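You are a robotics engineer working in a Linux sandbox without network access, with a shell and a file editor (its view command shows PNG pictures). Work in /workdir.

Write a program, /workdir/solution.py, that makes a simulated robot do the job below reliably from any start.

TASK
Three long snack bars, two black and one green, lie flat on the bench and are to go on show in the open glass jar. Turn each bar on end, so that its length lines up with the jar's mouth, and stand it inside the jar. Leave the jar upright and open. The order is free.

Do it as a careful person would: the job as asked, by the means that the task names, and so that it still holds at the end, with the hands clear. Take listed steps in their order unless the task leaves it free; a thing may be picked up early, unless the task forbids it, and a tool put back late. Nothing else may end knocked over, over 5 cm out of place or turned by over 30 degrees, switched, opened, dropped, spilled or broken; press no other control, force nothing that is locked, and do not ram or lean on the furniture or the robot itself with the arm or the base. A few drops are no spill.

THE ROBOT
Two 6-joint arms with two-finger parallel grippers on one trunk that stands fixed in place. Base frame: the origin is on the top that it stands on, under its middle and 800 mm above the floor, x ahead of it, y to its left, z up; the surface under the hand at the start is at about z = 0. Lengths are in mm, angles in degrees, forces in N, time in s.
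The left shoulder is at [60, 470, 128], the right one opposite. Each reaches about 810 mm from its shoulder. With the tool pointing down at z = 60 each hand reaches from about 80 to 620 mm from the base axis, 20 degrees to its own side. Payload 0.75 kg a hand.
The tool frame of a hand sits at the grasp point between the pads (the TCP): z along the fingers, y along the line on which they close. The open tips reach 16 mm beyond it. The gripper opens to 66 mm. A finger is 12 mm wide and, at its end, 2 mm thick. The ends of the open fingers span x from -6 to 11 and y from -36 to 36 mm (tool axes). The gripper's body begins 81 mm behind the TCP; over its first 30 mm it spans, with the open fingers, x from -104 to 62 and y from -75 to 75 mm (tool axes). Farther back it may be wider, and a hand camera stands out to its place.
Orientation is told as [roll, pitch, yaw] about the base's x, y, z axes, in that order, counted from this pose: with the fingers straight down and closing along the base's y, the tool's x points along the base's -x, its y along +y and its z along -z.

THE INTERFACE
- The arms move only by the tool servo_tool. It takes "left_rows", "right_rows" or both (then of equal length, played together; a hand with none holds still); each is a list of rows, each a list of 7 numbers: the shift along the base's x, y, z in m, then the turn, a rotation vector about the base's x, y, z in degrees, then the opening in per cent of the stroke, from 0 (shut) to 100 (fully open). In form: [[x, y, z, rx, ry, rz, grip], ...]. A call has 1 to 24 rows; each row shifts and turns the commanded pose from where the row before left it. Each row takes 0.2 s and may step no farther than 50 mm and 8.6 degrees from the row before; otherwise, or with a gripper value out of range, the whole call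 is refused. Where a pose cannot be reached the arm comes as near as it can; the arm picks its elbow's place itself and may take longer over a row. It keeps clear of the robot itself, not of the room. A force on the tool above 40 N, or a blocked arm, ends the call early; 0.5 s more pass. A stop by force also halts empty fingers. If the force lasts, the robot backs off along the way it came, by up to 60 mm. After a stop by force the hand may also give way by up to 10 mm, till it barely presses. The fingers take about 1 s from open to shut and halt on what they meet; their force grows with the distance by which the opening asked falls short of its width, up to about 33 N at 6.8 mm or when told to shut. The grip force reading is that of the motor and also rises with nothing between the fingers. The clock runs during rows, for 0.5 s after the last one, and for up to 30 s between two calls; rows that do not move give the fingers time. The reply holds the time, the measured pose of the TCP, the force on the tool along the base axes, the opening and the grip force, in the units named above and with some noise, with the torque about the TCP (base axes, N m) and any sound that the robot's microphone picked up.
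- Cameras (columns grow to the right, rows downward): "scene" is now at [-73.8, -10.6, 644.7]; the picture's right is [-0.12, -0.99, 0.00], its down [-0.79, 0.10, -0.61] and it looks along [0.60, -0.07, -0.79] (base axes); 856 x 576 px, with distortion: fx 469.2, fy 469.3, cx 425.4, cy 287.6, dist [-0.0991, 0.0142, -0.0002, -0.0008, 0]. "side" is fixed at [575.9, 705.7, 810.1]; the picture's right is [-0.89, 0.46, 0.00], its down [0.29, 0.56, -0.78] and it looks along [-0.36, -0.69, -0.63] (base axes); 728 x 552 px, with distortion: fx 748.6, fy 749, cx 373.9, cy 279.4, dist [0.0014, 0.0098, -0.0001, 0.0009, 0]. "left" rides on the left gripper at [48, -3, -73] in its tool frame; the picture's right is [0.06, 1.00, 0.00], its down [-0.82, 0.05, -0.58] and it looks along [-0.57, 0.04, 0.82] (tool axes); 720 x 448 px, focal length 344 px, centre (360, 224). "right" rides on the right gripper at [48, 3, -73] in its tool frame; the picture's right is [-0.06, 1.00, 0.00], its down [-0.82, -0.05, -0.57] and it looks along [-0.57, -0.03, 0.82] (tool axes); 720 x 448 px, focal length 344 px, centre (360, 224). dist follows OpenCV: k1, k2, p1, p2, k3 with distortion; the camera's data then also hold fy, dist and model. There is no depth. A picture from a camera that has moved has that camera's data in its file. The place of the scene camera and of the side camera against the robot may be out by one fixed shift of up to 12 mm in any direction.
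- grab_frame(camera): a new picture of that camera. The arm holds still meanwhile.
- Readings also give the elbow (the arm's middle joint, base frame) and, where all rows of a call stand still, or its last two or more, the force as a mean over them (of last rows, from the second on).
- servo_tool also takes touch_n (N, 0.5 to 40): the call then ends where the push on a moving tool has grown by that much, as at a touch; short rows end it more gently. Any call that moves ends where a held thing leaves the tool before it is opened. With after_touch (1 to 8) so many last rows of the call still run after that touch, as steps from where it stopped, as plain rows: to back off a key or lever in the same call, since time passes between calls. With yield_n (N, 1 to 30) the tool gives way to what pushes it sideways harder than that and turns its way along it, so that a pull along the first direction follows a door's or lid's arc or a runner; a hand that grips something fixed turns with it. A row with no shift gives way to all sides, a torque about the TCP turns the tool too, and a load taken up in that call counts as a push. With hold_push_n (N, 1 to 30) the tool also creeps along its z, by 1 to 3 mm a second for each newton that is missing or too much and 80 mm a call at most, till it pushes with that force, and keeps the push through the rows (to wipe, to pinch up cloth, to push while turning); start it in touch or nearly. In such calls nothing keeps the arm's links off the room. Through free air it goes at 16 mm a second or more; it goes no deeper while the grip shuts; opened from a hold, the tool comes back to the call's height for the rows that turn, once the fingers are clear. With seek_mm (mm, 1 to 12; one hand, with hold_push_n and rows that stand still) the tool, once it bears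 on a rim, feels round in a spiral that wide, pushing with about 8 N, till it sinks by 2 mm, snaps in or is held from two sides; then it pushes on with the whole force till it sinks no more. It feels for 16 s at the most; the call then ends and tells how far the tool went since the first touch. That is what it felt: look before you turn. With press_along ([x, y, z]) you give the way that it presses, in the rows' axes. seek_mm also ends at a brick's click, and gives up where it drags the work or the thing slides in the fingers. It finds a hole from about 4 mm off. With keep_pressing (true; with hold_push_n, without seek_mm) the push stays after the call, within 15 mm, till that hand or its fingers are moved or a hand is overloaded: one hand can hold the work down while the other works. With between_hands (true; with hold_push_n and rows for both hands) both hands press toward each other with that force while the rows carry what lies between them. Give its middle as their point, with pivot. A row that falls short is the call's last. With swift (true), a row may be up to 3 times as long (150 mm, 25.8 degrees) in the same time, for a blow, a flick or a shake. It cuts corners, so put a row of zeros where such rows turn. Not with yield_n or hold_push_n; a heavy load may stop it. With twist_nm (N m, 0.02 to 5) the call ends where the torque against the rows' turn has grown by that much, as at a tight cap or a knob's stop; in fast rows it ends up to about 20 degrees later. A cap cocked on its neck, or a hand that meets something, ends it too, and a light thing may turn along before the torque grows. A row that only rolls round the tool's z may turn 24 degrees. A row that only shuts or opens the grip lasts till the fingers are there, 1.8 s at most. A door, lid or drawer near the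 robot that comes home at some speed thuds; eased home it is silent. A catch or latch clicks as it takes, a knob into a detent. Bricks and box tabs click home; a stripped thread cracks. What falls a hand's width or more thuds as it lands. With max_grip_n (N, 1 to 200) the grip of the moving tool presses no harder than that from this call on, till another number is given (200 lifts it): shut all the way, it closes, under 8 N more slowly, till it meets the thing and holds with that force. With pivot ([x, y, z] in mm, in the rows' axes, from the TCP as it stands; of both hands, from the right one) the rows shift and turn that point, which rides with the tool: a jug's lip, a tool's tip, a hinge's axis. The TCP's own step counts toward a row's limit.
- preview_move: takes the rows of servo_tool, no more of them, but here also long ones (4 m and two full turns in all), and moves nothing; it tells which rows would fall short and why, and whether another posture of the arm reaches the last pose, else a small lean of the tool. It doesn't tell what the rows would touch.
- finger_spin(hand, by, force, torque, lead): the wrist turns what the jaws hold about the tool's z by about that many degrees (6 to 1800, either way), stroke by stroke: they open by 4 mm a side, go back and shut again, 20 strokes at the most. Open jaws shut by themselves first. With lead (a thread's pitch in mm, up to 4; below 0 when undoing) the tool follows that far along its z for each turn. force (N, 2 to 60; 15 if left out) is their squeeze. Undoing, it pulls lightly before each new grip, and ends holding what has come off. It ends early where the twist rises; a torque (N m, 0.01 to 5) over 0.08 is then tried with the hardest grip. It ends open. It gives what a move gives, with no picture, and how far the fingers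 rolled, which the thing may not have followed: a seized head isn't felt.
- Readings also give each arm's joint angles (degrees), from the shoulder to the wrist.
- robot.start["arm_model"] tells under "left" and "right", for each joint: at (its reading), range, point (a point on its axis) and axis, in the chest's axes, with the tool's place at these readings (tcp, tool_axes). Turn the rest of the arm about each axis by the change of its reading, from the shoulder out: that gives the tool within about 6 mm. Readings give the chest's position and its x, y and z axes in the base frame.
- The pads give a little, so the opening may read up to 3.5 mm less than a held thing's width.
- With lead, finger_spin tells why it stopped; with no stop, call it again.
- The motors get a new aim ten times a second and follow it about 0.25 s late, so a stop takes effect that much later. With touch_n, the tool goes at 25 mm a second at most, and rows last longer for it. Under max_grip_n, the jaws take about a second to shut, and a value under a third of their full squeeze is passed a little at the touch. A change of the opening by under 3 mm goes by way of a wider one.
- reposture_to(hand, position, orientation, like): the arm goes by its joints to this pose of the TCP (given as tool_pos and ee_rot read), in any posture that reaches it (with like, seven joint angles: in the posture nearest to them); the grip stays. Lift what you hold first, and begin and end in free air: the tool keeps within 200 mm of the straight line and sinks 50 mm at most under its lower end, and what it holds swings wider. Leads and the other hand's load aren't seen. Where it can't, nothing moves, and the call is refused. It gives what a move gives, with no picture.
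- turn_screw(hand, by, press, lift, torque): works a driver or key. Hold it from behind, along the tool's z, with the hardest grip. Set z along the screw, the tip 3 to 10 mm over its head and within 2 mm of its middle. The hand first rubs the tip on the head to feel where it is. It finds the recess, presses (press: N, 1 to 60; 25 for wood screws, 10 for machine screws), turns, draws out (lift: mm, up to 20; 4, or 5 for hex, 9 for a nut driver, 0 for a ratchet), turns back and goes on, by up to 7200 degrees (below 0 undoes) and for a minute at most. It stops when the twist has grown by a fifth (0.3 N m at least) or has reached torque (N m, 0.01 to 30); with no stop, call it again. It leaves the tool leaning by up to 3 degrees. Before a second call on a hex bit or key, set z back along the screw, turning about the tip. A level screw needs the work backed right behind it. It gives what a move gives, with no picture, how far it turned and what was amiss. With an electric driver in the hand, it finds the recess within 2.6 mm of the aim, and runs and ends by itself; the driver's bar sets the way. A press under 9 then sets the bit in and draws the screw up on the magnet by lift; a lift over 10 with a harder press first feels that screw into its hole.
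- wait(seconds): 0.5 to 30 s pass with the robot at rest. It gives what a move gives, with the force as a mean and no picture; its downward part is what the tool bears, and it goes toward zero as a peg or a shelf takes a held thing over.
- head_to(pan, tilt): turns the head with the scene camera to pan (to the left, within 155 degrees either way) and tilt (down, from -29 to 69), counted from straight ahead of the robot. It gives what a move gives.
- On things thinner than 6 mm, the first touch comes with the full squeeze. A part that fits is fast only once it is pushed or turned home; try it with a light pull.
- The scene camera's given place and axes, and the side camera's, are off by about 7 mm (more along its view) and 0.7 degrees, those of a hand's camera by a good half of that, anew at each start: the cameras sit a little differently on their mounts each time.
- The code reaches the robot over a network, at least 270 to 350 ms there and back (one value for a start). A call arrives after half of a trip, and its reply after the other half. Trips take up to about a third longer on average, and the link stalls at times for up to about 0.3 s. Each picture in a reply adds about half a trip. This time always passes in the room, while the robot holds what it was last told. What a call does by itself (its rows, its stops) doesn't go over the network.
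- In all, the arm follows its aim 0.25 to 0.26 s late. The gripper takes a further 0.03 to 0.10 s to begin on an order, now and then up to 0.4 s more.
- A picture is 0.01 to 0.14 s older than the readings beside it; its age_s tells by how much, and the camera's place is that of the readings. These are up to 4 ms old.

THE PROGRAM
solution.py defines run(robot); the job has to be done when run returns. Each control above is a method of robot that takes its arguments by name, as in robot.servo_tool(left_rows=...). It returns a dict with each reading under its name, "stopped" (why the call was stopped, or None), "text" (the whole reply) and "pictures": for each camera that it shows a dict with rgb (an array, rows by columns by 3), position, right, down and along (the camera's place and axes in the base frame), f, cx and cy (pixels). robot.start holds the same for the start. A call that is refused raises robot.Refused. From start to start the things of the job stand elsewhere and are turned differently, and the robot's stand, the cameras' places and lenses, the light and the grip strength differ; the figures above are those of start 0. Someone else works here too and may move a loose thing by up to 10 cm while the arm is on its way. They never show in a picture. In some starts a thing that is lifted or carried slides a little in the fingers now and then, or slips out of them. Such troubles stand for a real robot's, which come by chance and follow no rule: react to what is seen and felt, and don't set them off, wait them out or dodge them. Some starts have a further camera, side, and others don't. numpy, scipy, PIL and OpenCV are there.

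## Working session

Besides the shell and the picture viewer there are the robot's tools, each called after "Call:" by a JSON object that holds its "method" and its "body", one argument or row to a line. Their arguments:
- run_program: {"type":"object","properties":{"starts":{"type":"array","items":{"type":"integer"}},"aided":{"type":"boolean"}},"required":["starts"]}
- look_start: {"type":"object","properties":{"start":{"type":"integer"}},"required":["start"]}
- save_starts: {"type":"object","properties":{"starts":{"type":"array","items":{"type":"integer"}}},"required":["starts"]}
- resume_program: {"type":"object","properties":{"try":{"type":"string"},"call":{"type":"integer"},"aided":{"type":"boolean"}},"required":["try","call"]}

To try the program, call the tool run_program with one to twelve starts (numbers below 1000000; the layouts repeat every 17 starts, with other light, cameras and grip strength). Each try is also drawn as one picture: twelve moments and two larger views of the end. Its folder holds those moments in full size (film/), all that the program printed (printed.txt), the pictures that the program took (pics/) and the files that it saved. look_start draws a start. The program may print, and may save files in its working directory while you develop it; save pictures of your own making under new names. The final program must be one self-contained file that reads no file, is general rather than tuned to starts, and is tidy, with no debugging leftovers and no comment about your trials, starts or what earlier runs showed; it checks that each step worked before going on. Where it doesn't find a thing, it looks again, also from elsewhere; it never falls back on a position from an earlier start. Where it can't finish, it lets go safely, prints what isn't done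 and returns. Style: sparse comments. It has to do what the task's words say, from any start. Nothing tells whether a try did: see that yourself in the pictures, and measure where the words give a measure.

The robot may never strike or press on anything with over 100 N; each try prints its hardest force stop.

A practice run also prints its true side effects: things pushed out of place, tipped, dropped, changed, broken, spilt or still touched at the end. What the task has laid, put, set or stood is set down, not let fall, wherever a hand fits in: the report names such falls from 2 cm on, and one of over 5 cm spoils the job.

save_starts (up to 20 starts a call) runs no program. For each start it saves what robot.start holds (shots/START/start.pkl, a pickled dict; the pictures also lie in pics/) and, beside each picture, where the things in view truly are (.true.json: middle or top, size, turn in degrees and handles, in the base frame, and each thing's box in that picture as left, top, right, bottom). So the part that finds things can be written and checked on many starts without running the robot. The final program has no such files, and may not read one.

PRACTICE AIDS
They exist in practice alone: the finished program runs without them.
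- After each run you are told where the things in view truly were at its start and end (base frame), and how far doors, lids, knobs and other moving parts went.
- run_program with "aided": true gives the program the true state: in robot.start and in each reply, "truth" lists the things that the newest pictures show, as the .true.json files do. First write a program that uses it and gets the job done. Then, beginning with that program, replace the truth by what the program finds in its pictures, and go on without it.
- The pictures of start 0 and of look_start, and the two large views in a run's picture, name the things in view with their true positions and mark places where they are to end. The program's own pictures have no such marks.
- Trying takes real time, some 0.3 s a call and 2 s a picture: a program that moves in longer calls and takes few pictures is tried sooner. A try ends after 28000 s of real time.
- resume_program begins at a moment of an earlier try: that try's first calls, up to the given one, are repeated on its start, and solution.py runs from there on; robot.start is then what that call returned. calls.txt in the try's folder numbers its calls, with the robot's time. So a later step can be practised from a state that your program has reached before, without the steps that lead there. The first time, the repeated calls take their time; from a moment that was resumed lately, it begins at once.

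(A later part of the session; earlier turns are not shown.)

View /workdir/runs/048_start2048/film.png

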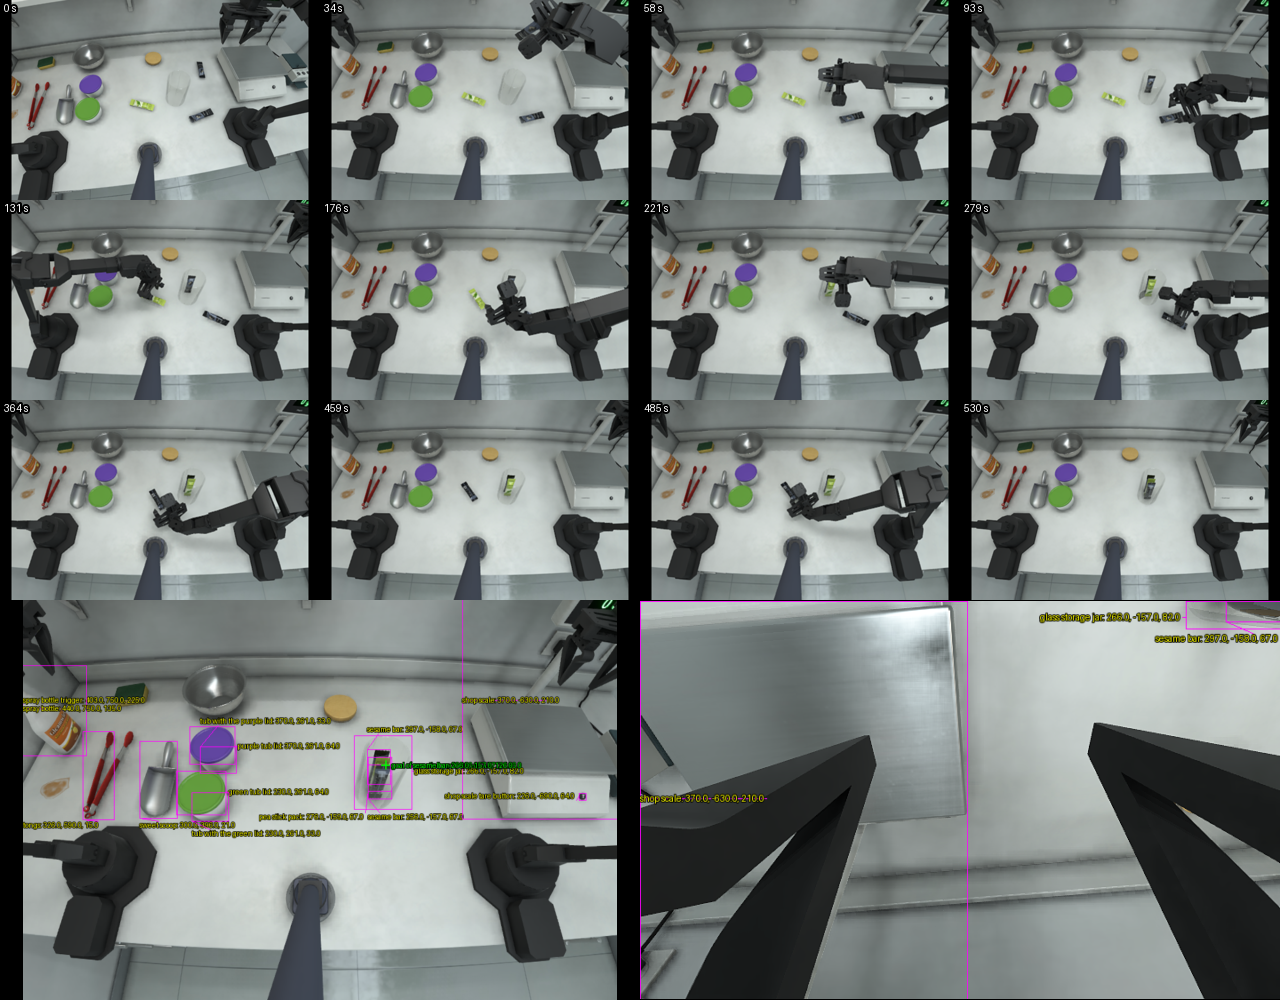

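Call:
{"method": "run_program", "body": {
  "starts": [2057,2058,2059,2060,2061,2062,2063,2064,2065,2066]
}}

```text
start 2057: the program ran to its end; ended at 371 s after 177 calls; force stops 0; side effects: none; picture: runs/049_start2057/film.png
truly, at the start (base frame, mm): sesame bar middle [213.0, -105.0, 10.0], turned -85.0 degrees; glass storage jar middle [394.0, -43.0, 82.0], turned 170.0 degrees; pea stick pack middle [247.0, 219.0, 10.0], turned -143.0 degrees; sesame bar middle [293.0, -361.0, 10.0], turned 106.0 degrees; stock card middle [586.0, 530.0, 430.0], turned -90.0 degrees; purple tub lid middle [370.0, 364.0, 64.0], turned -90.0 degrees; green tub lid middle [230.0, 364.0, 64.0], turned -90.0 degrees; ink pad middle [606.0, 375.0, 438.0], turned -90.0 degrees; spray bottle trigger middle [403.0, 750.0, 225.0], turned to -0.0 degrees (shut 0.0, open 20.0); sweet scoop middle [300.0, 499.0, 21.0], turned 2.0 degrees; tub with the purple lid middle [370.0, 364.0, 33.0], turned -90.0 degrees; tub with the green lid middle [230.0, 364.0, 33.0], turned -90.0 degrees; tongs middle [326.0, 590.0, 15.0], turned 0.0 degrees; rubber stamp middle [606.0, 680.0, 469.0], turned -90.0 degrees; spray bottle middle [440.0, 750.0, 135.0], turned 0.0 degrees; tub with the white lid middle [606.0, 220.0, 463.0], turned -90.0 degrees
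truly, at the end (base frame, mm): sesame bar middle [404.0, -41.0, 67.0], turned -86.0 degrees; glass storage jar middle [394.0, -43.0, 82.0], turned 169.0 degrees; pea stick pack middle [379.0, -31.0, 67.0], turned -88.0 degrees; sesame bar middle [424.0, -43.0, 67.0], turned -86.0 degrees; ink pad middle [606.0, 375.0, 438.0], turned -90.0 degrees; purple tub lid middle [370.0, 364.0, 64.0], turned -90.0 degrees; green tub lid middle [230.0, 364.0, 64.0], turned -90.0 degrees; spray bottle trigger middle [403.0, 750.0, 225.0], turned to -0.0 degrees (shut 0.0, open 20.0); shop scale middle [370.0, -630.0, 210.0], turned -90.0 degrees; sweet scoop middle [300.0, 499.0, 21.0], turned 2.0 degrees; tub with the purple lid middle [370.0, 364.0, 33.0], turned -90.0 degrees; tub with the green lid middle [230.0, 364.0, 33.0], turned -90.0 degrees; tongs middle [326.0, 590.0, 15.0], turned 0.0 degrees; shop scale tare button middle [226.0, -690.0, 64.0], slid to -0.0 (shut 0.0, open 2.0); tub with the white lid middle [606.0, 220.0, 463.0], turned -90.0 degrees; spray bottle middle [440.0, 750.0, 135.0], turned 0.0 degrees
truly, parts that move: spray bottle trigger turns from 0 (shut) to 20 (open) degrees: -0 at the start, -0 to -0 on the way, -0 at the end; shop scale tare button slides from 0 (shut) to 2 (open) mm: -0 at the start, -0 to -0 on the way, -0 at the end; top drawer slides from 0 (shut) to 695 (open) mm: 0 at the start, 0 to 0 on the way, 0 at the end; second drawer slides from 0 (shut) to 695 (open) mm: 0 at the start, 0 to 0 on the way, 0 at the end
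the black bar is not seen where it was

start 2058: the program ran to its end; ended at 423 s after 207 calls; force stops 0; side effects: none; picture: runs/049_start2058/film.png
truly, at the start (base frame, mm): sesame bar middle [52.0, -145.0, 10.0], turned 167.0 degrees; glass storage jar middle [157.0, 33.0, 82.0], turned 129.0 degrees; pea stick pack middle [221.0, 281.0, 10.0], turned -141.0 degrees; sesame bar middle [272.0, -243.0, 10.0], turned -15.0 degrees; green tub lid middle [244.0, 357.0, 64.0], turned -74.0 degrees; tub with the white lid middle [606.0, 320.0, 463.0], turned -90.0 degrees; tub with the green lid middle [244.0, 357.0, 33.0], turned -74.0 degrees; white tub lid middle [606.0, 320.0, 494.0], turned -90.0 degrees; purple tub lid middle [376.0, 435.0, 64.0], turned -77.0 degrees; lid middle [550.0, 20.0, 13.0], turned -90.0 degrees
truly, at the end (base frame, mm): sesame bar middle [146.0, 26.0, 66.0], turned -44.0 degrees; glass storage jar middle [157.0, 34.0, 82.0], turned 128.0 degrees; pea stick pack middle [161.0, 40.0, 66.0], turned 136.0 degrees; sesame bar middle [175.0, 55.0, 66.0], turned -44.0 degrees; ink pad middle [606.0, 475.0, 438.0], turned -90.0 degrees; shop scale middle [370.0, -530.0, 210.0], turned -90.0 degrees; purple tub lid middle [376.0, 435.0, 64.0], turned -77.0 degrees; shop scale tare button middle [226.0, -590.0, 64.0], slid to -0.0 (shut 0.0, open 2.0); green tub lid middle [249.0, 361.0, 64.0], turned -75.0 degrees; tub with the white lid middle [606.0, 320.0, 463.0], turned -90.0 degrees; tub with the purple lid middle [376.0, 435.0, 33.0], turned -77.0 degrees; white tub lid middle [606.0, 320.0, 494.0], turned -90.0 degrees; tub with the green lid middle [249.0, 361.0, 33.0], turned -75.0 degrees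; sweet scoop middle [243.0, 565.0, 21.0], turned 2.0 degrees; steel mixing bowl middle [524.0, 460.0, 40.0], turned -90.0 degrees; power key of the label printer middle [280.0, -782.0, 89.0], slid to -0.0 (shut 0.0, open 2.0)
truly, parts that move: spray bottle trigger turns from 0 (shut) to 20 (open) degrees: -0 at the start, -0 to -0 on the way, -0 at the end; shop scale tare button slides from 0 (shut) to 2 (open) mm: -0 at the start, -0 to -0 on the way, -0 at the end; power key of the label printer slides from 0 (shut) to 2 (open) mm: -0 at the start, -0 to -0 on the way, -0 at the end; green sweets key of the label printer slides from 0 (shut) to 2 (open) mm: -0 at the start, -0 to -0 on the way, -0 at the end; lid of the label printer turns from 0 (shut) to 105 (open) degrees: -0 at the start, -0 to -0 on the way, -0 at the end; top drawer slides from 0 (shut) to 695 (open) mm: 0 at the start, 0 to 0 on the way, 0 at the end; left bench cupboard door turns from 0 (shut) to 108 (open) degrees: 0 at the start, 0 to 0 on the way, 0 at the end
the black bar is not seen where it was

start 2059: the program ran to its end; ended at 311 s after 147 calls; force stops 0; side effects: none; picture: runs/049_start2059/film.png
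truly, at the start (base frame, mm): sesame bar middle [254.0, -228.0, 10.0], turned -78.0 degrees; glass storage jar middle [422.0, -32.0, 82.0], turned -68.0 degrees; pea stick pack middle [162.0, 171.0, 10.0], turned 128.0 degrees; sesame bar middle [353.0, -355.0, 10.0], turned -11.0 degrees; stock card middle [586.0, 530.0, 430.0], turned -90.0 degrees; purple tub lid middle [370.0, 374.0, 64.0], turned -90.0 degrees; green tub lid middle [230.0, 374.0, 64.0], turned -90.0 degrees; ink pad middle [606.0, 375.0, 438.0], turned -90.0 degrees; spray bottle trigger middle [403.0, 750.0, 225.0], turned to -0.0 degrees (shut 0.0, open 20.0); sweet scoop middle [300.0, 509.0, 21.0], turned 2.0 degrees; tub with the purple lid middle [370.0, 374.0, 33.0], turned -90.0 degrees; tub with the green lid middle [230.0, 374.0, 33.0], turned -90.0 degrees; tongs middle [326.0, 590.0, 15.0], turned 0.0 degrees; rubber stamp middle [606.0, 680.0, 469.0], turned -90.0 degrees; spray bottle middle [440.0, 750.0, 135.0], turned 0.0 degrees; tub with the white lid middle [606.0, 220.0, 463.0], turned -90.0 degrees
truly, at the end (base frame, mm): sesame bar middle [452.0, -26.0, 67.0], turned 106.0 degrees; glass storage jar middle [424.0, -36.0, 82.0], turned -71.0 degrees; pea stick pack middle [411.0, -29.0, 67.0], turned -76.0 degrees; sesame bar middle [433.0, -32.0, 67.0], turned -75.0 degrees; stock card middle [586.0, 530.0, 430.0], turned -90.0 degrees; ink pad middle [606.0, 375.0, 438.0], turned -90.0 degrees; purple tub lid middle [370.0, 374.0, 64.0], turned -90.0 degrees; green tub lid middle [230.0, 374.0, 64.0], turned -90.0 degrees; shop scale middle [370.0, -630.0, 210.0], turned -90.0 degrees; sweet scoop middle [300.0, 509.0, 21.0], turned 2.0 degrees; tub with the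 purple lid middle [370.0, 374.0, 33.0], turned -90.0 degrees; tub with the green lid middle [230.0, 374.0, 33.0], turned -90.0 degrees; tongs middle [326.0, 590.0, 15.0], turned 0.0 degrees; rubber stamp middle [606.0, 680.0, 469.0], turned -90.0 degrees; tub with the white lid middle [606.0, 220.0, 463.0], turned -90.0 degrees; spray bottle middle [440.0, 750.0, 135.0], turned 0.0 degrees
truly, parts that move: spray bottle trigger turns from 0 (shut) to 20 (open) degrees: -0 at the start, -0 to -0 on the way, -0 at the end; top drawer slides from 0 (shut) to 695 (open) mm: 0 at the start, 0 to 0 on the way, 0 at the end

start 2060: the program ran to its end; ended at 325 s after 151 calls; force stops 0; side effects: none; picture: runs/049_start2060/film.png
truly, at the start (base frame, mm): sesame bar middle [126.0, -337.0, 10.0], turned 52.0 degrees; glass storage jar middle [206.0, -105.0, 82.0], turned 22.0 degrees; pea stick pack middle [313.0, 64.0, 10.0], turned -147.0 degrees; sesame bar middle [342.0, -365.0, 10.0], turned 147.0 degrees; sweet scoop middle [300.0, 411.0, 21.0], turned 2.0 degrees; ink pad middle [606.0, 375.0, 438.0], turned -90.0 degrees; green tub lid middle [230.0, 276.0, 64.0], turned -90.0 degrees; purple tub lid middle [370.0, 276.0, 64.0], turned -90.0 degrees; tongs middle [326.0, 590.0, 15.0], turned 0.0 degrees; shop scale middle [370.0, -630.0, 210.0], turned -90.0 degrees; tub with the green lid middle [230.0, 276.0, 33.0], turned -90.0 degrees; tub with the purple lid middle [370.0, 276.0, 33.0], turned -90.0 degrees; spray bottle middle [440.0, 750.0, 135.0], turned 0.0 degrees; shop scale tare button middle [226.0, -690.0, 64.0], slid to -0.0 (shut 0.0, open 2.0); tub with the white lid middle [606.0, 220.0, 463.0], turned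 -90.0 degrees; white tub lid middle [606.0, 220.0, 494.0], turned -90.0 degrees
truly, at the end (base frame, mm): sesame bar middle [210.0, -103.0, 65.0], turned -119.0 degrees; glass storage jar middle [206.0, -103.0, 82.0], turned 20.0 degrees; pea stick pack middle [227.0, -117.0, 66.0], turned -119.0 degrees; sesame bar middle [188.0, -96.0, 64.0], turned 63.0 degrees; sweet scoop middle [300.0, 411.0, 21.0], turned 2.0 degrees; shop scale middle [370.0, -630.0, 210.0], turned -90.0 degrees; ink pad middle [606.0, 375.0, 438.0], turned -90.0 degrees; green tub lid middle [230.0, 276.0, 64.0], turned -90.0 degrees; purple tub lid middle [370.0, 276.0, 64.0], turned -90.0 degrees; tongs middle [326.0, 590.0, 15.0], turned 0.0 degrees; shop scale tare button middle [226.0, -690.0, 64.0], slid to -0.0 (shut 0.0, open 2.0); tub with the green lid middle [230.0, 276.0, 33.0], turned -90.0 degrees; tub with the purple lid middle [370.0, 276.0, 33.0], turned -90.0 degrees; spray bottle middle [440.0, 750.0, 135.0], turned 0.0 degrees; tub with the white lid middle [606.0, 220.0, 463.0], turned -90.0 degrees; white tub lid middle [606.0, 220.0, 494.0], turned -90.0 degrees
truly, parts that move: shop scale tare button slides from 0 (shut) to 2 (open) mm: -0 at the start, -0 to -0 on the way, -0 at the end; top drawer slides from 0 (shut) to 695 (open) mm: 0 at the start, 0 to 0 on the way, 0 at the end; left bench cupboard door turns from 0 (shut) to 108 (open) degrees: 0 at the start, 0 to 0 on the way, 0 at the end
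the jar is not seen where it was
the jar is not seen where it was
the jar is not seen where it was

start 2061: the program ran to its end; ended at 297 s after 149 calls; force stops 0; side effects: none; picture: runs/049_start2061/film.png
truly, at the start (base frame, mm): sesame bar middle [176.0, -141.0, 10.0], turned 120.0 degrees; glass storage jar middle [320.0, -23.0, 82.0], turned -117.0 degrees; pea stick pack middle [278.0, 184.0, 10.0], turned -151.0 degrees; sesame bar middle [415.0, -388.0, 10.0], turned 76.0 degrees; purple tub lid middle [370.0, 367.0, 64.0], turned -90.0 degrees; green tub lid middle [230.0, 367.0, 64.0], turned -90.0 degrees; stock card middle [586.0, 530.0, 430.0], turned -90.0 degrees; sweet scoop middle [300.0, 502.0, 21.0], turned 2.0 degrees; spray bottle trigger middle [403.0, 750.0, 225.0], turned to -0.0 degrees (shut 0.0, open 20.0); ink pad middle [606.0, 375.0, 438.0], turned -90.0 degrees; tub with the purple lid middle [370.0, 367.0, 33.0], turned -90.0 degrees; tub with the green lid middle [230.0, 367.0, 33.0], turned -90.0 degrees; tongs middle [326.0, 590.0, 15.0], turned 0.0 degrees; spray bottle middle [440.0, 750.0, 135.0], turned 0.0 degrees; rubber stamp middle [606.0, 680.0, 469.0], turned -90.0 degrees; steel mixing bowl middle [580.0, 397.0, 40.0], turned -90.0 degrees
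truly, at the end (base frame, mm): sesame bar middle [331.0, -21.0, 67.0], turned -89.0 degrees; glass storage jar middle [320.0, -23.0, 82.0], turned -117.0 degrees; pea stick pack middle [311.0, -24.0, 67.0], turned 91.0 degrees; sesame bar middle [351.0, -23.0, 67.0], turned -89.0 degrees; stock card middle [586.0, 530.0, 430.0], turned -90.0 degrees; ink pad middle [606.0, 375.0, 438.0], turned -90.0 degrees; purple tub lid middle [370.0, 367.0, 64.0], turned -90.0 degrees; green tub lid middle [230.0, 367.0, 64.0], turned -90.0 degrees; shop scale middle [370.0, -630.0, 210.0], turned -90.0 degrees; spray bottle trigger middle [403.0, 750.0, 225.0], turned to -0.0 degrees (shut 0.0, open 20.0); sweet scoop middle [300.0, 502.0, 21.0], turned 2.0 degrees; tub with the purple lid middle [370.0, 367.0, 33.0], turned -90.0 degrees; tub with the green lid middle [230.0, 367.0, 33.0], turned -90.0 degrees; tongs middle [326.0, 590.0, 15.0], turned 0.0 degrees; shop scale tare button middle [226.0, -690.0, 64.0], slid to -0.0 (shut 0.0, open 2.0); rubber stamp middle [606.0, 680.0, 469.0], turned -90.0 degrees
truly, parts that move: spray bottle trigger turns from 0 (shut) to 20 (open) degrees: -0 at the start, -0 to -0 on the way, -0 at the end; shop scale tare button slides from 0 (shut) to 2 (open) mm: -0 at the start, -0 to -0 on the way, -0 at the end; top drawer slides from 0 (shut) to 695 (open) mm: 0 at the start, 0 to 0 on the way, 0 at the end; second drawer slides from 0 (shut) to 695 (open) mm: 0 at the start, 0 to 0 on the way, 0 at the end
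the left arm stopped: stopped in row 6 (left hand): the held thing left the tool; the commanded pose is now the measured one

start 2062: the program ran to its end; ended at 302 s after 152 calls; force stops 0; side effects: none; picture: runs/049_start2062/film.png
truly, at the start (base frame, mm): sesame bar middle [351.0, -113.0, 10.0], turned 156.0 degrees; glass storage jar middle [191.0, -20.0, 82.0], turned -6.0 degrees; pea stick pack middle [369.0, 246.0, 10.0], turned -70.0 degrees; sesame bar middle [407.0, -261.0, 10.0], turned -168.0 degrees; purple tub lid middle [370.0, 412.0, 64.0], turned -90.0 degrees; green tub lid middle [230.0, 412.0, 64.0], turned -90.0 degrees; ink pad middle [606.0, 425.0, 438.0], turned -90.0 degrees; tub with the purple lid middle [370.0, 412.0, 33.0], turned -90.0 degrees; tub with the green lid middle [230.0, 412.0, 33.0], turned -90.0 degrees; sweet scoop middle [300.0, 547.0, 21.0], turned 2.0 degrees; tongs middle [326.0, 640.0, 15.0], turned 0.0 degrees; tub with the white lid middle [606.0, 270.0, 463.0], turned -90.0 degrees; steel mixing bowl middle [580.0, 442.0, 40.0], turned -90.0 degrees; white tub lid middle [606.0, 270.0, 494.0], turned -90.0 degrees; spray bottle middle [440.0, 800.0, 135.0], turned 0.0 degrees
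truly, at the end (base frame, mm): sesame bar middle [185.0, -24.0, 66.0], turned -39.0 degrees; glass storage jar middle [190.0, -18.0, 82.0], turned -6.0 degrees; pea stick pack middle [173.0, -41.0, 66.0], turned -39.0 degrees; sesame bar middle [212.0, -18.0, 66.0], turned -44.0 degrees; purple tub lid middle [370.0, 412.0, 64.0], turned -90.0 degrees; green tub lid middle [230.0, 412.0, 64.0], turned -90.0 degrees; ink pad middle [606.0, 425.0, 438.0], turned -90.0 degrees; shop scale middle [370.0, -580.0, 210.0], turned -90.0 degrees; tub with the purple lid middle [370.0, 412.0, 33.0], turned -90.0 degrees; tub with the green lid middle [230.0, 412.0, 33.0], turned -90.0 degrees; sweet scoop middle [300.0, 547.0, 21.0], turned 2.0 degrees; shop scale tare button middle [226.0, -640.0, 64.0], slid to -0.0 (shut 0.0, open 2.0); tongs middle [326.0, 640.0, 15.0], turned 0.0 degrees; tub with the white lid middle [606.0, 270.0, 463.0], turned -90.0 degrees; white tub lid middle [606.0, 270.0, 494.0], turned -90.0 degrees; steel mixing bowl middle [580.0, 442.0, 40.0], turned -90.0 degrees
truly, parts that move: shop scale tare button slides from 0 (shut) to 2 (open) mm: -0 at the start, -0 to -0 on the way, -0 at the end; top drawer slides from 0 (shut) to 695 (open) mm: 0 at the start, 0 to 0 on the way, 0 at the end

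start 2063: the program ran to its end; ended at 262 s after 121 calls; force stops 0; side effects: none; picture: runs/049_start2063/film.png
truly, at the start (base frame, mm): sesame bar middle [96.0, -187.0, 10.0], turned 89.0 degrees; glass storage jar middle [237.0, -28.0, 82.0], turned 117.0 degrees; pea stick pack middle [186.0, 197.0, 10.0], turned 6.0 degrees; sesame bar middle [460.0, -295.0, 10.0], turned 82.0 degrees; purple tub lid middle [370.0, 377.0, 64.0], turned -90.0 degrees; green tub lid middle [230.0, 377.0, 64.0], turned -90.0 degrees; spray bottle trigger middle [403.0, 750.0, 225.0], turned to -0.0 degrees (shut 0.0, open 20.0); sweet scoop middle [300.0, 512.0, 21.0], turned 2.0 degrees; ink pad middle [606.0, 375.0, 438.0], turned -90.0 degrees; tub with the purple lid middle [370.0, 377.0, 33.0], turned -90.0 degrees; tub with the green lid middle [230.0, 377.0, 33.0], turned -90.0 degrees; tongs middle [326.0, 590.0, 15.0], turned 0.0 degrees; spray bottle middle [440.0, 750.0, 135.0], turned 0.0 degrees; steel mixing bowl middle [580.0, 407.0, 40.0], turned -90.0 degrees; tub with the white lid middle [606.0, 220.0, 463.0], turned -90.0 degrees; white tub lid middle [606.0, 220.0, 494.0], turned -90.0 degrees
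truly, at the end (base frame, mm): sesame bar middle [247.0, -33.0, 67.0], turned 96.0 degrees; glass storage jar middle [237.0, -32.0, 82.0], turned 117.0 degrees; pea stick pack middle [227.0, -48.0, 66.0], turned 102.0 degrees; sesame bar middle [267.0, -30.0, 67.0], turned -84.0 degrees; purple tub lid middle [370.0, 377.0, 64.0], turned -90.0 degrees; green tub lid middle [230.0, 377.0, 64.0], turned -90.0 degrees; ink pad middle [606.0, 375.0, 438.0], turned -90.0 degrees; shop scale middle [370.0, -630.0, 210.0], turned -90.0 degrees; sweet scoop middle [300.0, 512.0, 21.0], turned 2.0 degrees; tub with the purple lid middle [370.0, 377.0, 33.0], turned -90.0 degrees; tub with the green lid middle [230.0, 377.0, 33.0], turned -90.0 degrees; tongs middle [326.0, 590.0, 15.0], turned 0.0 degrees; tub with the white lid middle [606.0, 220.0, 463.0], turned -90.0 degrees; spray bottle middle [440.0, 750.0, 135.0], turned 0.0 degrees; white tub lid middle [606.0, 220.0, 494.0], turned -90.0 degrees; steel mixing bowl middle [580.0, 407.0, 40.0], turned -90.0 degrees
truly, parts that move: spray bottle trigger turns from 0 (shut) to 20 (open) degrees: -0 at the start, -0 to -0 on the way, -0 at the end; top drawer slides from 0 (shut) to 695 (open) mm: 0 at the start, 0 to 0 on the way, 0 at the end; second drawer slides from 0 (shut) to 695 (open) mm: 0 at the start, 0 to 0 on the way, 0 at the end

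start 2064: the program ran to its end; ended at 281 s after 141 calls; force stops 0; side effects: none; picture: runs/049_start2064/film.png
truly, at the start (base frame, mm): sesame bar middle [302.0, -176.0, 10.0], turned -82.0 degrees; glass storage jar middle [347.0, -39.0, 82.0], turned -15.0 degrees; pea stick pack middle [301.0, 180.0, 10.0], turned -45.0 degrees; sesame bar middle [322.0, -255.0, 10.0], turned 104.0 degrees; purple tub lid middle [370.0, 354.0, 64.0], turned -90.0 degrees; green tub lid middle [230.0, 354.0, 64.0], turned -90.0 degrees; sweet scoop middle [300.0, 489.0, 21.0], turned 2.0 degrees; tub with the purple lid middle [370.0, 354.0, 33.0], turned -90.0 degrees; tub with the green lid middle [230.0, 354.0, 33.0], turned -90.0 degrees; tub with the white lid middle [606.0, 320.0, 463.0], turned -90.0 degrees; white tub lid middle [606.0, 320.0, 494.0], turned -90.0 degrees; tongs middle [326.0, 690.0, 15.0], turned 0.0 degrees; steel mixing bowl middle [580.0, 384.0, 40.0], turned -90.0 degrees; shop scale middle [370.0, -530.0, 210.0], turned -90.0 degrees
truly, at the end (base frame, mm): sesame bar middle [377.0, -38.0, 67.0], turned 92.0 degrees; glass storage jar middle [346.0, -38.0, 82.0], turned -16.0 degrees; pea stick pack middle [355.0, -39.0, 66.0], turned 92.0 degrees; sesame bar middle [335.0, -35.0, 66.0], turned -89.0 degrees; shop scale middle [370.0, -530.0, 210.0], turned -90.0 degrees; purple tub lid middle [370.0, 354.0, 64.0], turned -90.0 degrees; green tub lid middle [230.0, 354.0, 64.0], turned -90.0 degrees; sweet scoop middle [300.0, 489.0, 21.0], turned 2.0 degrees; shop scale tare button middle [226.0, -590.0, 64.0], slid to -0.0 (shut 0.0, open 2.0); tub with the purple lid middle [370.0, 354.0, 33.0],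 turned -90.0 degrees; tub with the green lid middle [230.0, 354.0, 33.0], turned -90.0 degrees; tub with the white lid middle [606.0, 320.0, 463.0], turned -90.0 degrees; white tub lid middle [606.0, 320.0, 494.0], turned -90.0 degrees; tongs middle [326.0, 690.0, 15.0], turned 0.0 degrees; power key of the label printer middle [280.0, -782.0, 89.0], slid to -0.0 (shut 0.0, open 2.0); steel mixing bowl middle [580.0, 384.0, 40.0], turned -90.0 degrees
truly, parts that move: shop scale tare button slides from 0 (shut) to 2 (open) mm: -0 at the start, -0 to -0 on the way, -0 at the end; power key of the label printer slides from 0 (shut) to 2 (open) mm: -0 at the start, -0 to -0 on the way, -0 at the end

start 2065: the program ran to its end; ended at 294 s after 145 calls; force stops 0; side effects: none; picture: runs/049_start2065/film.png
truly, at the start (base frame, mm): sesame bar middle [148.0, -268.0, 10.0], turned -167.0 degrees; glass storage jar middle [263.0, -160.0, 82.0], turned 127.0 degrees; pea stick pack middle [245.0, 13.0, 10.0], turned 156.0 degrees; sesame bar middle [432.0, -349.0, 10.0], turned -98.0 degrees; sweet scoop middle [300.0, 396.0, 21.0], turned 2.0 degrees; ink pad middle [606.0, 375.0, 438.0], turned -90.0 degrees; tongs middle [326.0, 590.0, 15.0], turned 0.0 degrees; purple tub lid middle [370.0, 261.0, 64.0], turned -90.0 degrees; green tub lid middle [230.0, 261.0, 64.0], turned -90.0 degrees; tub with the purple lid middle [370.0, 261.0, 33.0], turned -90.0 degrees; tub with the green lid middle [230.0, 261.0, 33.0], turned -90.0 degrees; shop scale middle [370.0, -630.0, 210.0], turned -90.0 degrees; spray bottle middle [440.0, 750.0, 135.0], turned 0.0 degrees; tub with the white lid middle [606.0, 220.0, 463.0], turned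 -90.0 degrees; shop scale tare button middle [226.0, -690.0, 64.0], slid to -0.0 (shut 0.0, open 2.0); white tub lid middle [606.0, 220.0, 494.0], turned -90.0 degrees
truly, at the end (base frame, mm): sesame bar middle [274.0, -163.0, 67.0], turned -92.0 degrees; glass storage jar middle [263.0, -161.0, 82.0], turned 128.0 degrees; pea stick pack middle [253.0, -175.0, 67.0], turned -88.0 degrees; sesame bar middle [294.0, -165.0, 67.0], turned 88.0 degrees; ink pad middle [606.0, 375.0, 438.0], turned -90.0 degrees; shop scale middle [370.0, -630.0, 210.0], turned -90.0 degrees; spray bottle trigger middle [403.0, 750.0, 225.0], turned to -0.0 degrees (shut 0.0, open 20.0); sweet scoop middle [300.0, 396.0, 21.0], turned 2.0 degrees; shop scale tare button middle [226.0, -690.0, 64.0], slid to -0.0 (shut 0.0, open 2.0); purple tub lid middle [370.0, 261.0, 64.0], turned -90.0 degrees; green tub lid middle [230.0, 261.0, 64.0], turned -90.0 degrees; tongs middle [326.0, 590.0, 15.0], turned 0.0 degrees; tub with the white lid middle [606.0, 220.0, 463.0], turned -90.0 degrees; tub with the purple lid middle [370.0, 261.0, 33.0], turned -90.0 degrees; tub with the green lid middle [230.0, 261.0, 33.0], turned -90.0 degrees; white tub lid middle [606.0, 220.0, 494.0], turned -90.0 degrees
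truly, parts that move: shop scale tare button slides from 0 (shut) to 2 (open) mm: -0 at the start, -0 to -0 on the way, -0 at the end; spray bottle trigger turns from 0 (shut) to 20 (open) degrees: -0 at the start, -0 to -0 on the way, -0 at the end

start 2066: the program ran to its end; ended at 258 s after 125 calls; force stops 0; side effects: none; picture: runs/049_start2066/film.png
truly, at the start (base frame, mm): sesame bar middle [187.0, -222.0, 10.0], turned 98.0 degrees; glass storage jar middle [213.0, -105.0, 82.0], turned 18.0 degrees; pea stick pack middle [394.0, 85.0, 10.0], turned 109.0 degrees; sesame bar middle [390.0, -298.0, 10.0], turned -86.0 degrees; ink pad middle [606.0, 425.0, 438.0], turned -90.0 degrees; sweet scoop middle [300.0, 413.0, 21.0], turned 2.0 degrees; stock card middle [586.0, 580.0, 430.0], turned -90.0 degrees; purple tub lid middle [370.0, 278.0, 64.0], turned -90.0 degrees; green tub lid middle [230.0, 278.0, 64.0], turned -90.0 degrees; tongs middle [326.0, 640.0, 15.0], turned 0.0 degrees; tub with the purple lid middle [370.0, 278.0, 33.0], turned -90.0 degrees; tub with the green lid middle [230.0, 278.0, 33.0], turned -90.0 degrees; tub with the white lid middle [606.0, 270.0, 463.0], turned -90.0 degrees; shop scale middle [370.0, -580.0, 210.0], turned -90.0 degrees; spray bottle middle [440.0, 800.0, 135.0], turned 0.0 degrees; steel mixing bowl middle [580.0, 308.0, 40.0], turned -90.0 degrees
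truly, at the end (base frame, mm): sesame bar middle [221.0, -112.0, 67.0], turned -93.0 degrees; glass storage jar middle [212.0, -104.0, 82.0], turned 18.0 degrees; pea stick pack middle [201.0, -107.0, 67.0], turned -93.0 degrees; sesame bar middle [242.0, -105.0, 67.0], turned 87.0 degrees; ink pad middle [606.0, 425.0, 438.0], turned -90.0 degrees; shop scale middle [370.0, -580.0, 210.0], turned -90.0 degrees; stock card middle [586.0, 580.0, 430.0], turned -90.0 degrees; shop scale tare button middle [226.0, -640.0, 64.0], slid to -0.0 (shut 0.0, open 2.0); sweet scoop middle [300.0, 413.0, 21.0], turned 2.0 degrees; purple tub lid middle [370.0, 278.0, 64.0], turned -90.0 degrees; green tub lid middle [230.0, 278.0, 64.0], turned -90.0 degrees; tub with the white lid middle [606.0, 270.0, 463.0], turned -90.0 degrees; tongs middle [326.0, 640.0, 15.0], turned 0.0 degrees; tub with the purple lid middle [370.0, 278.0, 33.0], turned -90.0 degrees; tub with the green lid middle [230.0, 278.0, 33.0], turned -90.0 degrees; spray bottle middle [440.0, 800.0, 135.0], turned 0.0 degrees
truly, parts that move: shop scale tare button slides from 0 (shut) to 2 (open) mm: -0 at the start, -0 to -0 on the way, -0 at the end; spray bottle trigger turns from 0 (shut) to 20 (open) degrees: -0 at the start, -0 to -0 on the way, -0 at the end
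```

```bash
cd /workdir && cmp dev/final_v5.py solution.py && echo same && wc solution.py && ls runs | tail -25 && cat runs/*start2060/printed.txt
```

```text
same
 1270  7559 60109 solution.py
047_start2042
047_start2043
047_start2044
047_start2045
047_start2046
048_start2047
048_start2048
048_start2049
048_start2050
048_start2051
048_start2052
048_start2053
048_start2054
048_start2055
048_start2056
049_start2057
049_start2058
049_start2059
049_start2060
049_start2061
049_start2062
049_start2063
049_start2064
049_start2065
049_start2066
the jar is not seen where it was
the jar is not seen where it was
the jar is not seen where it was
```

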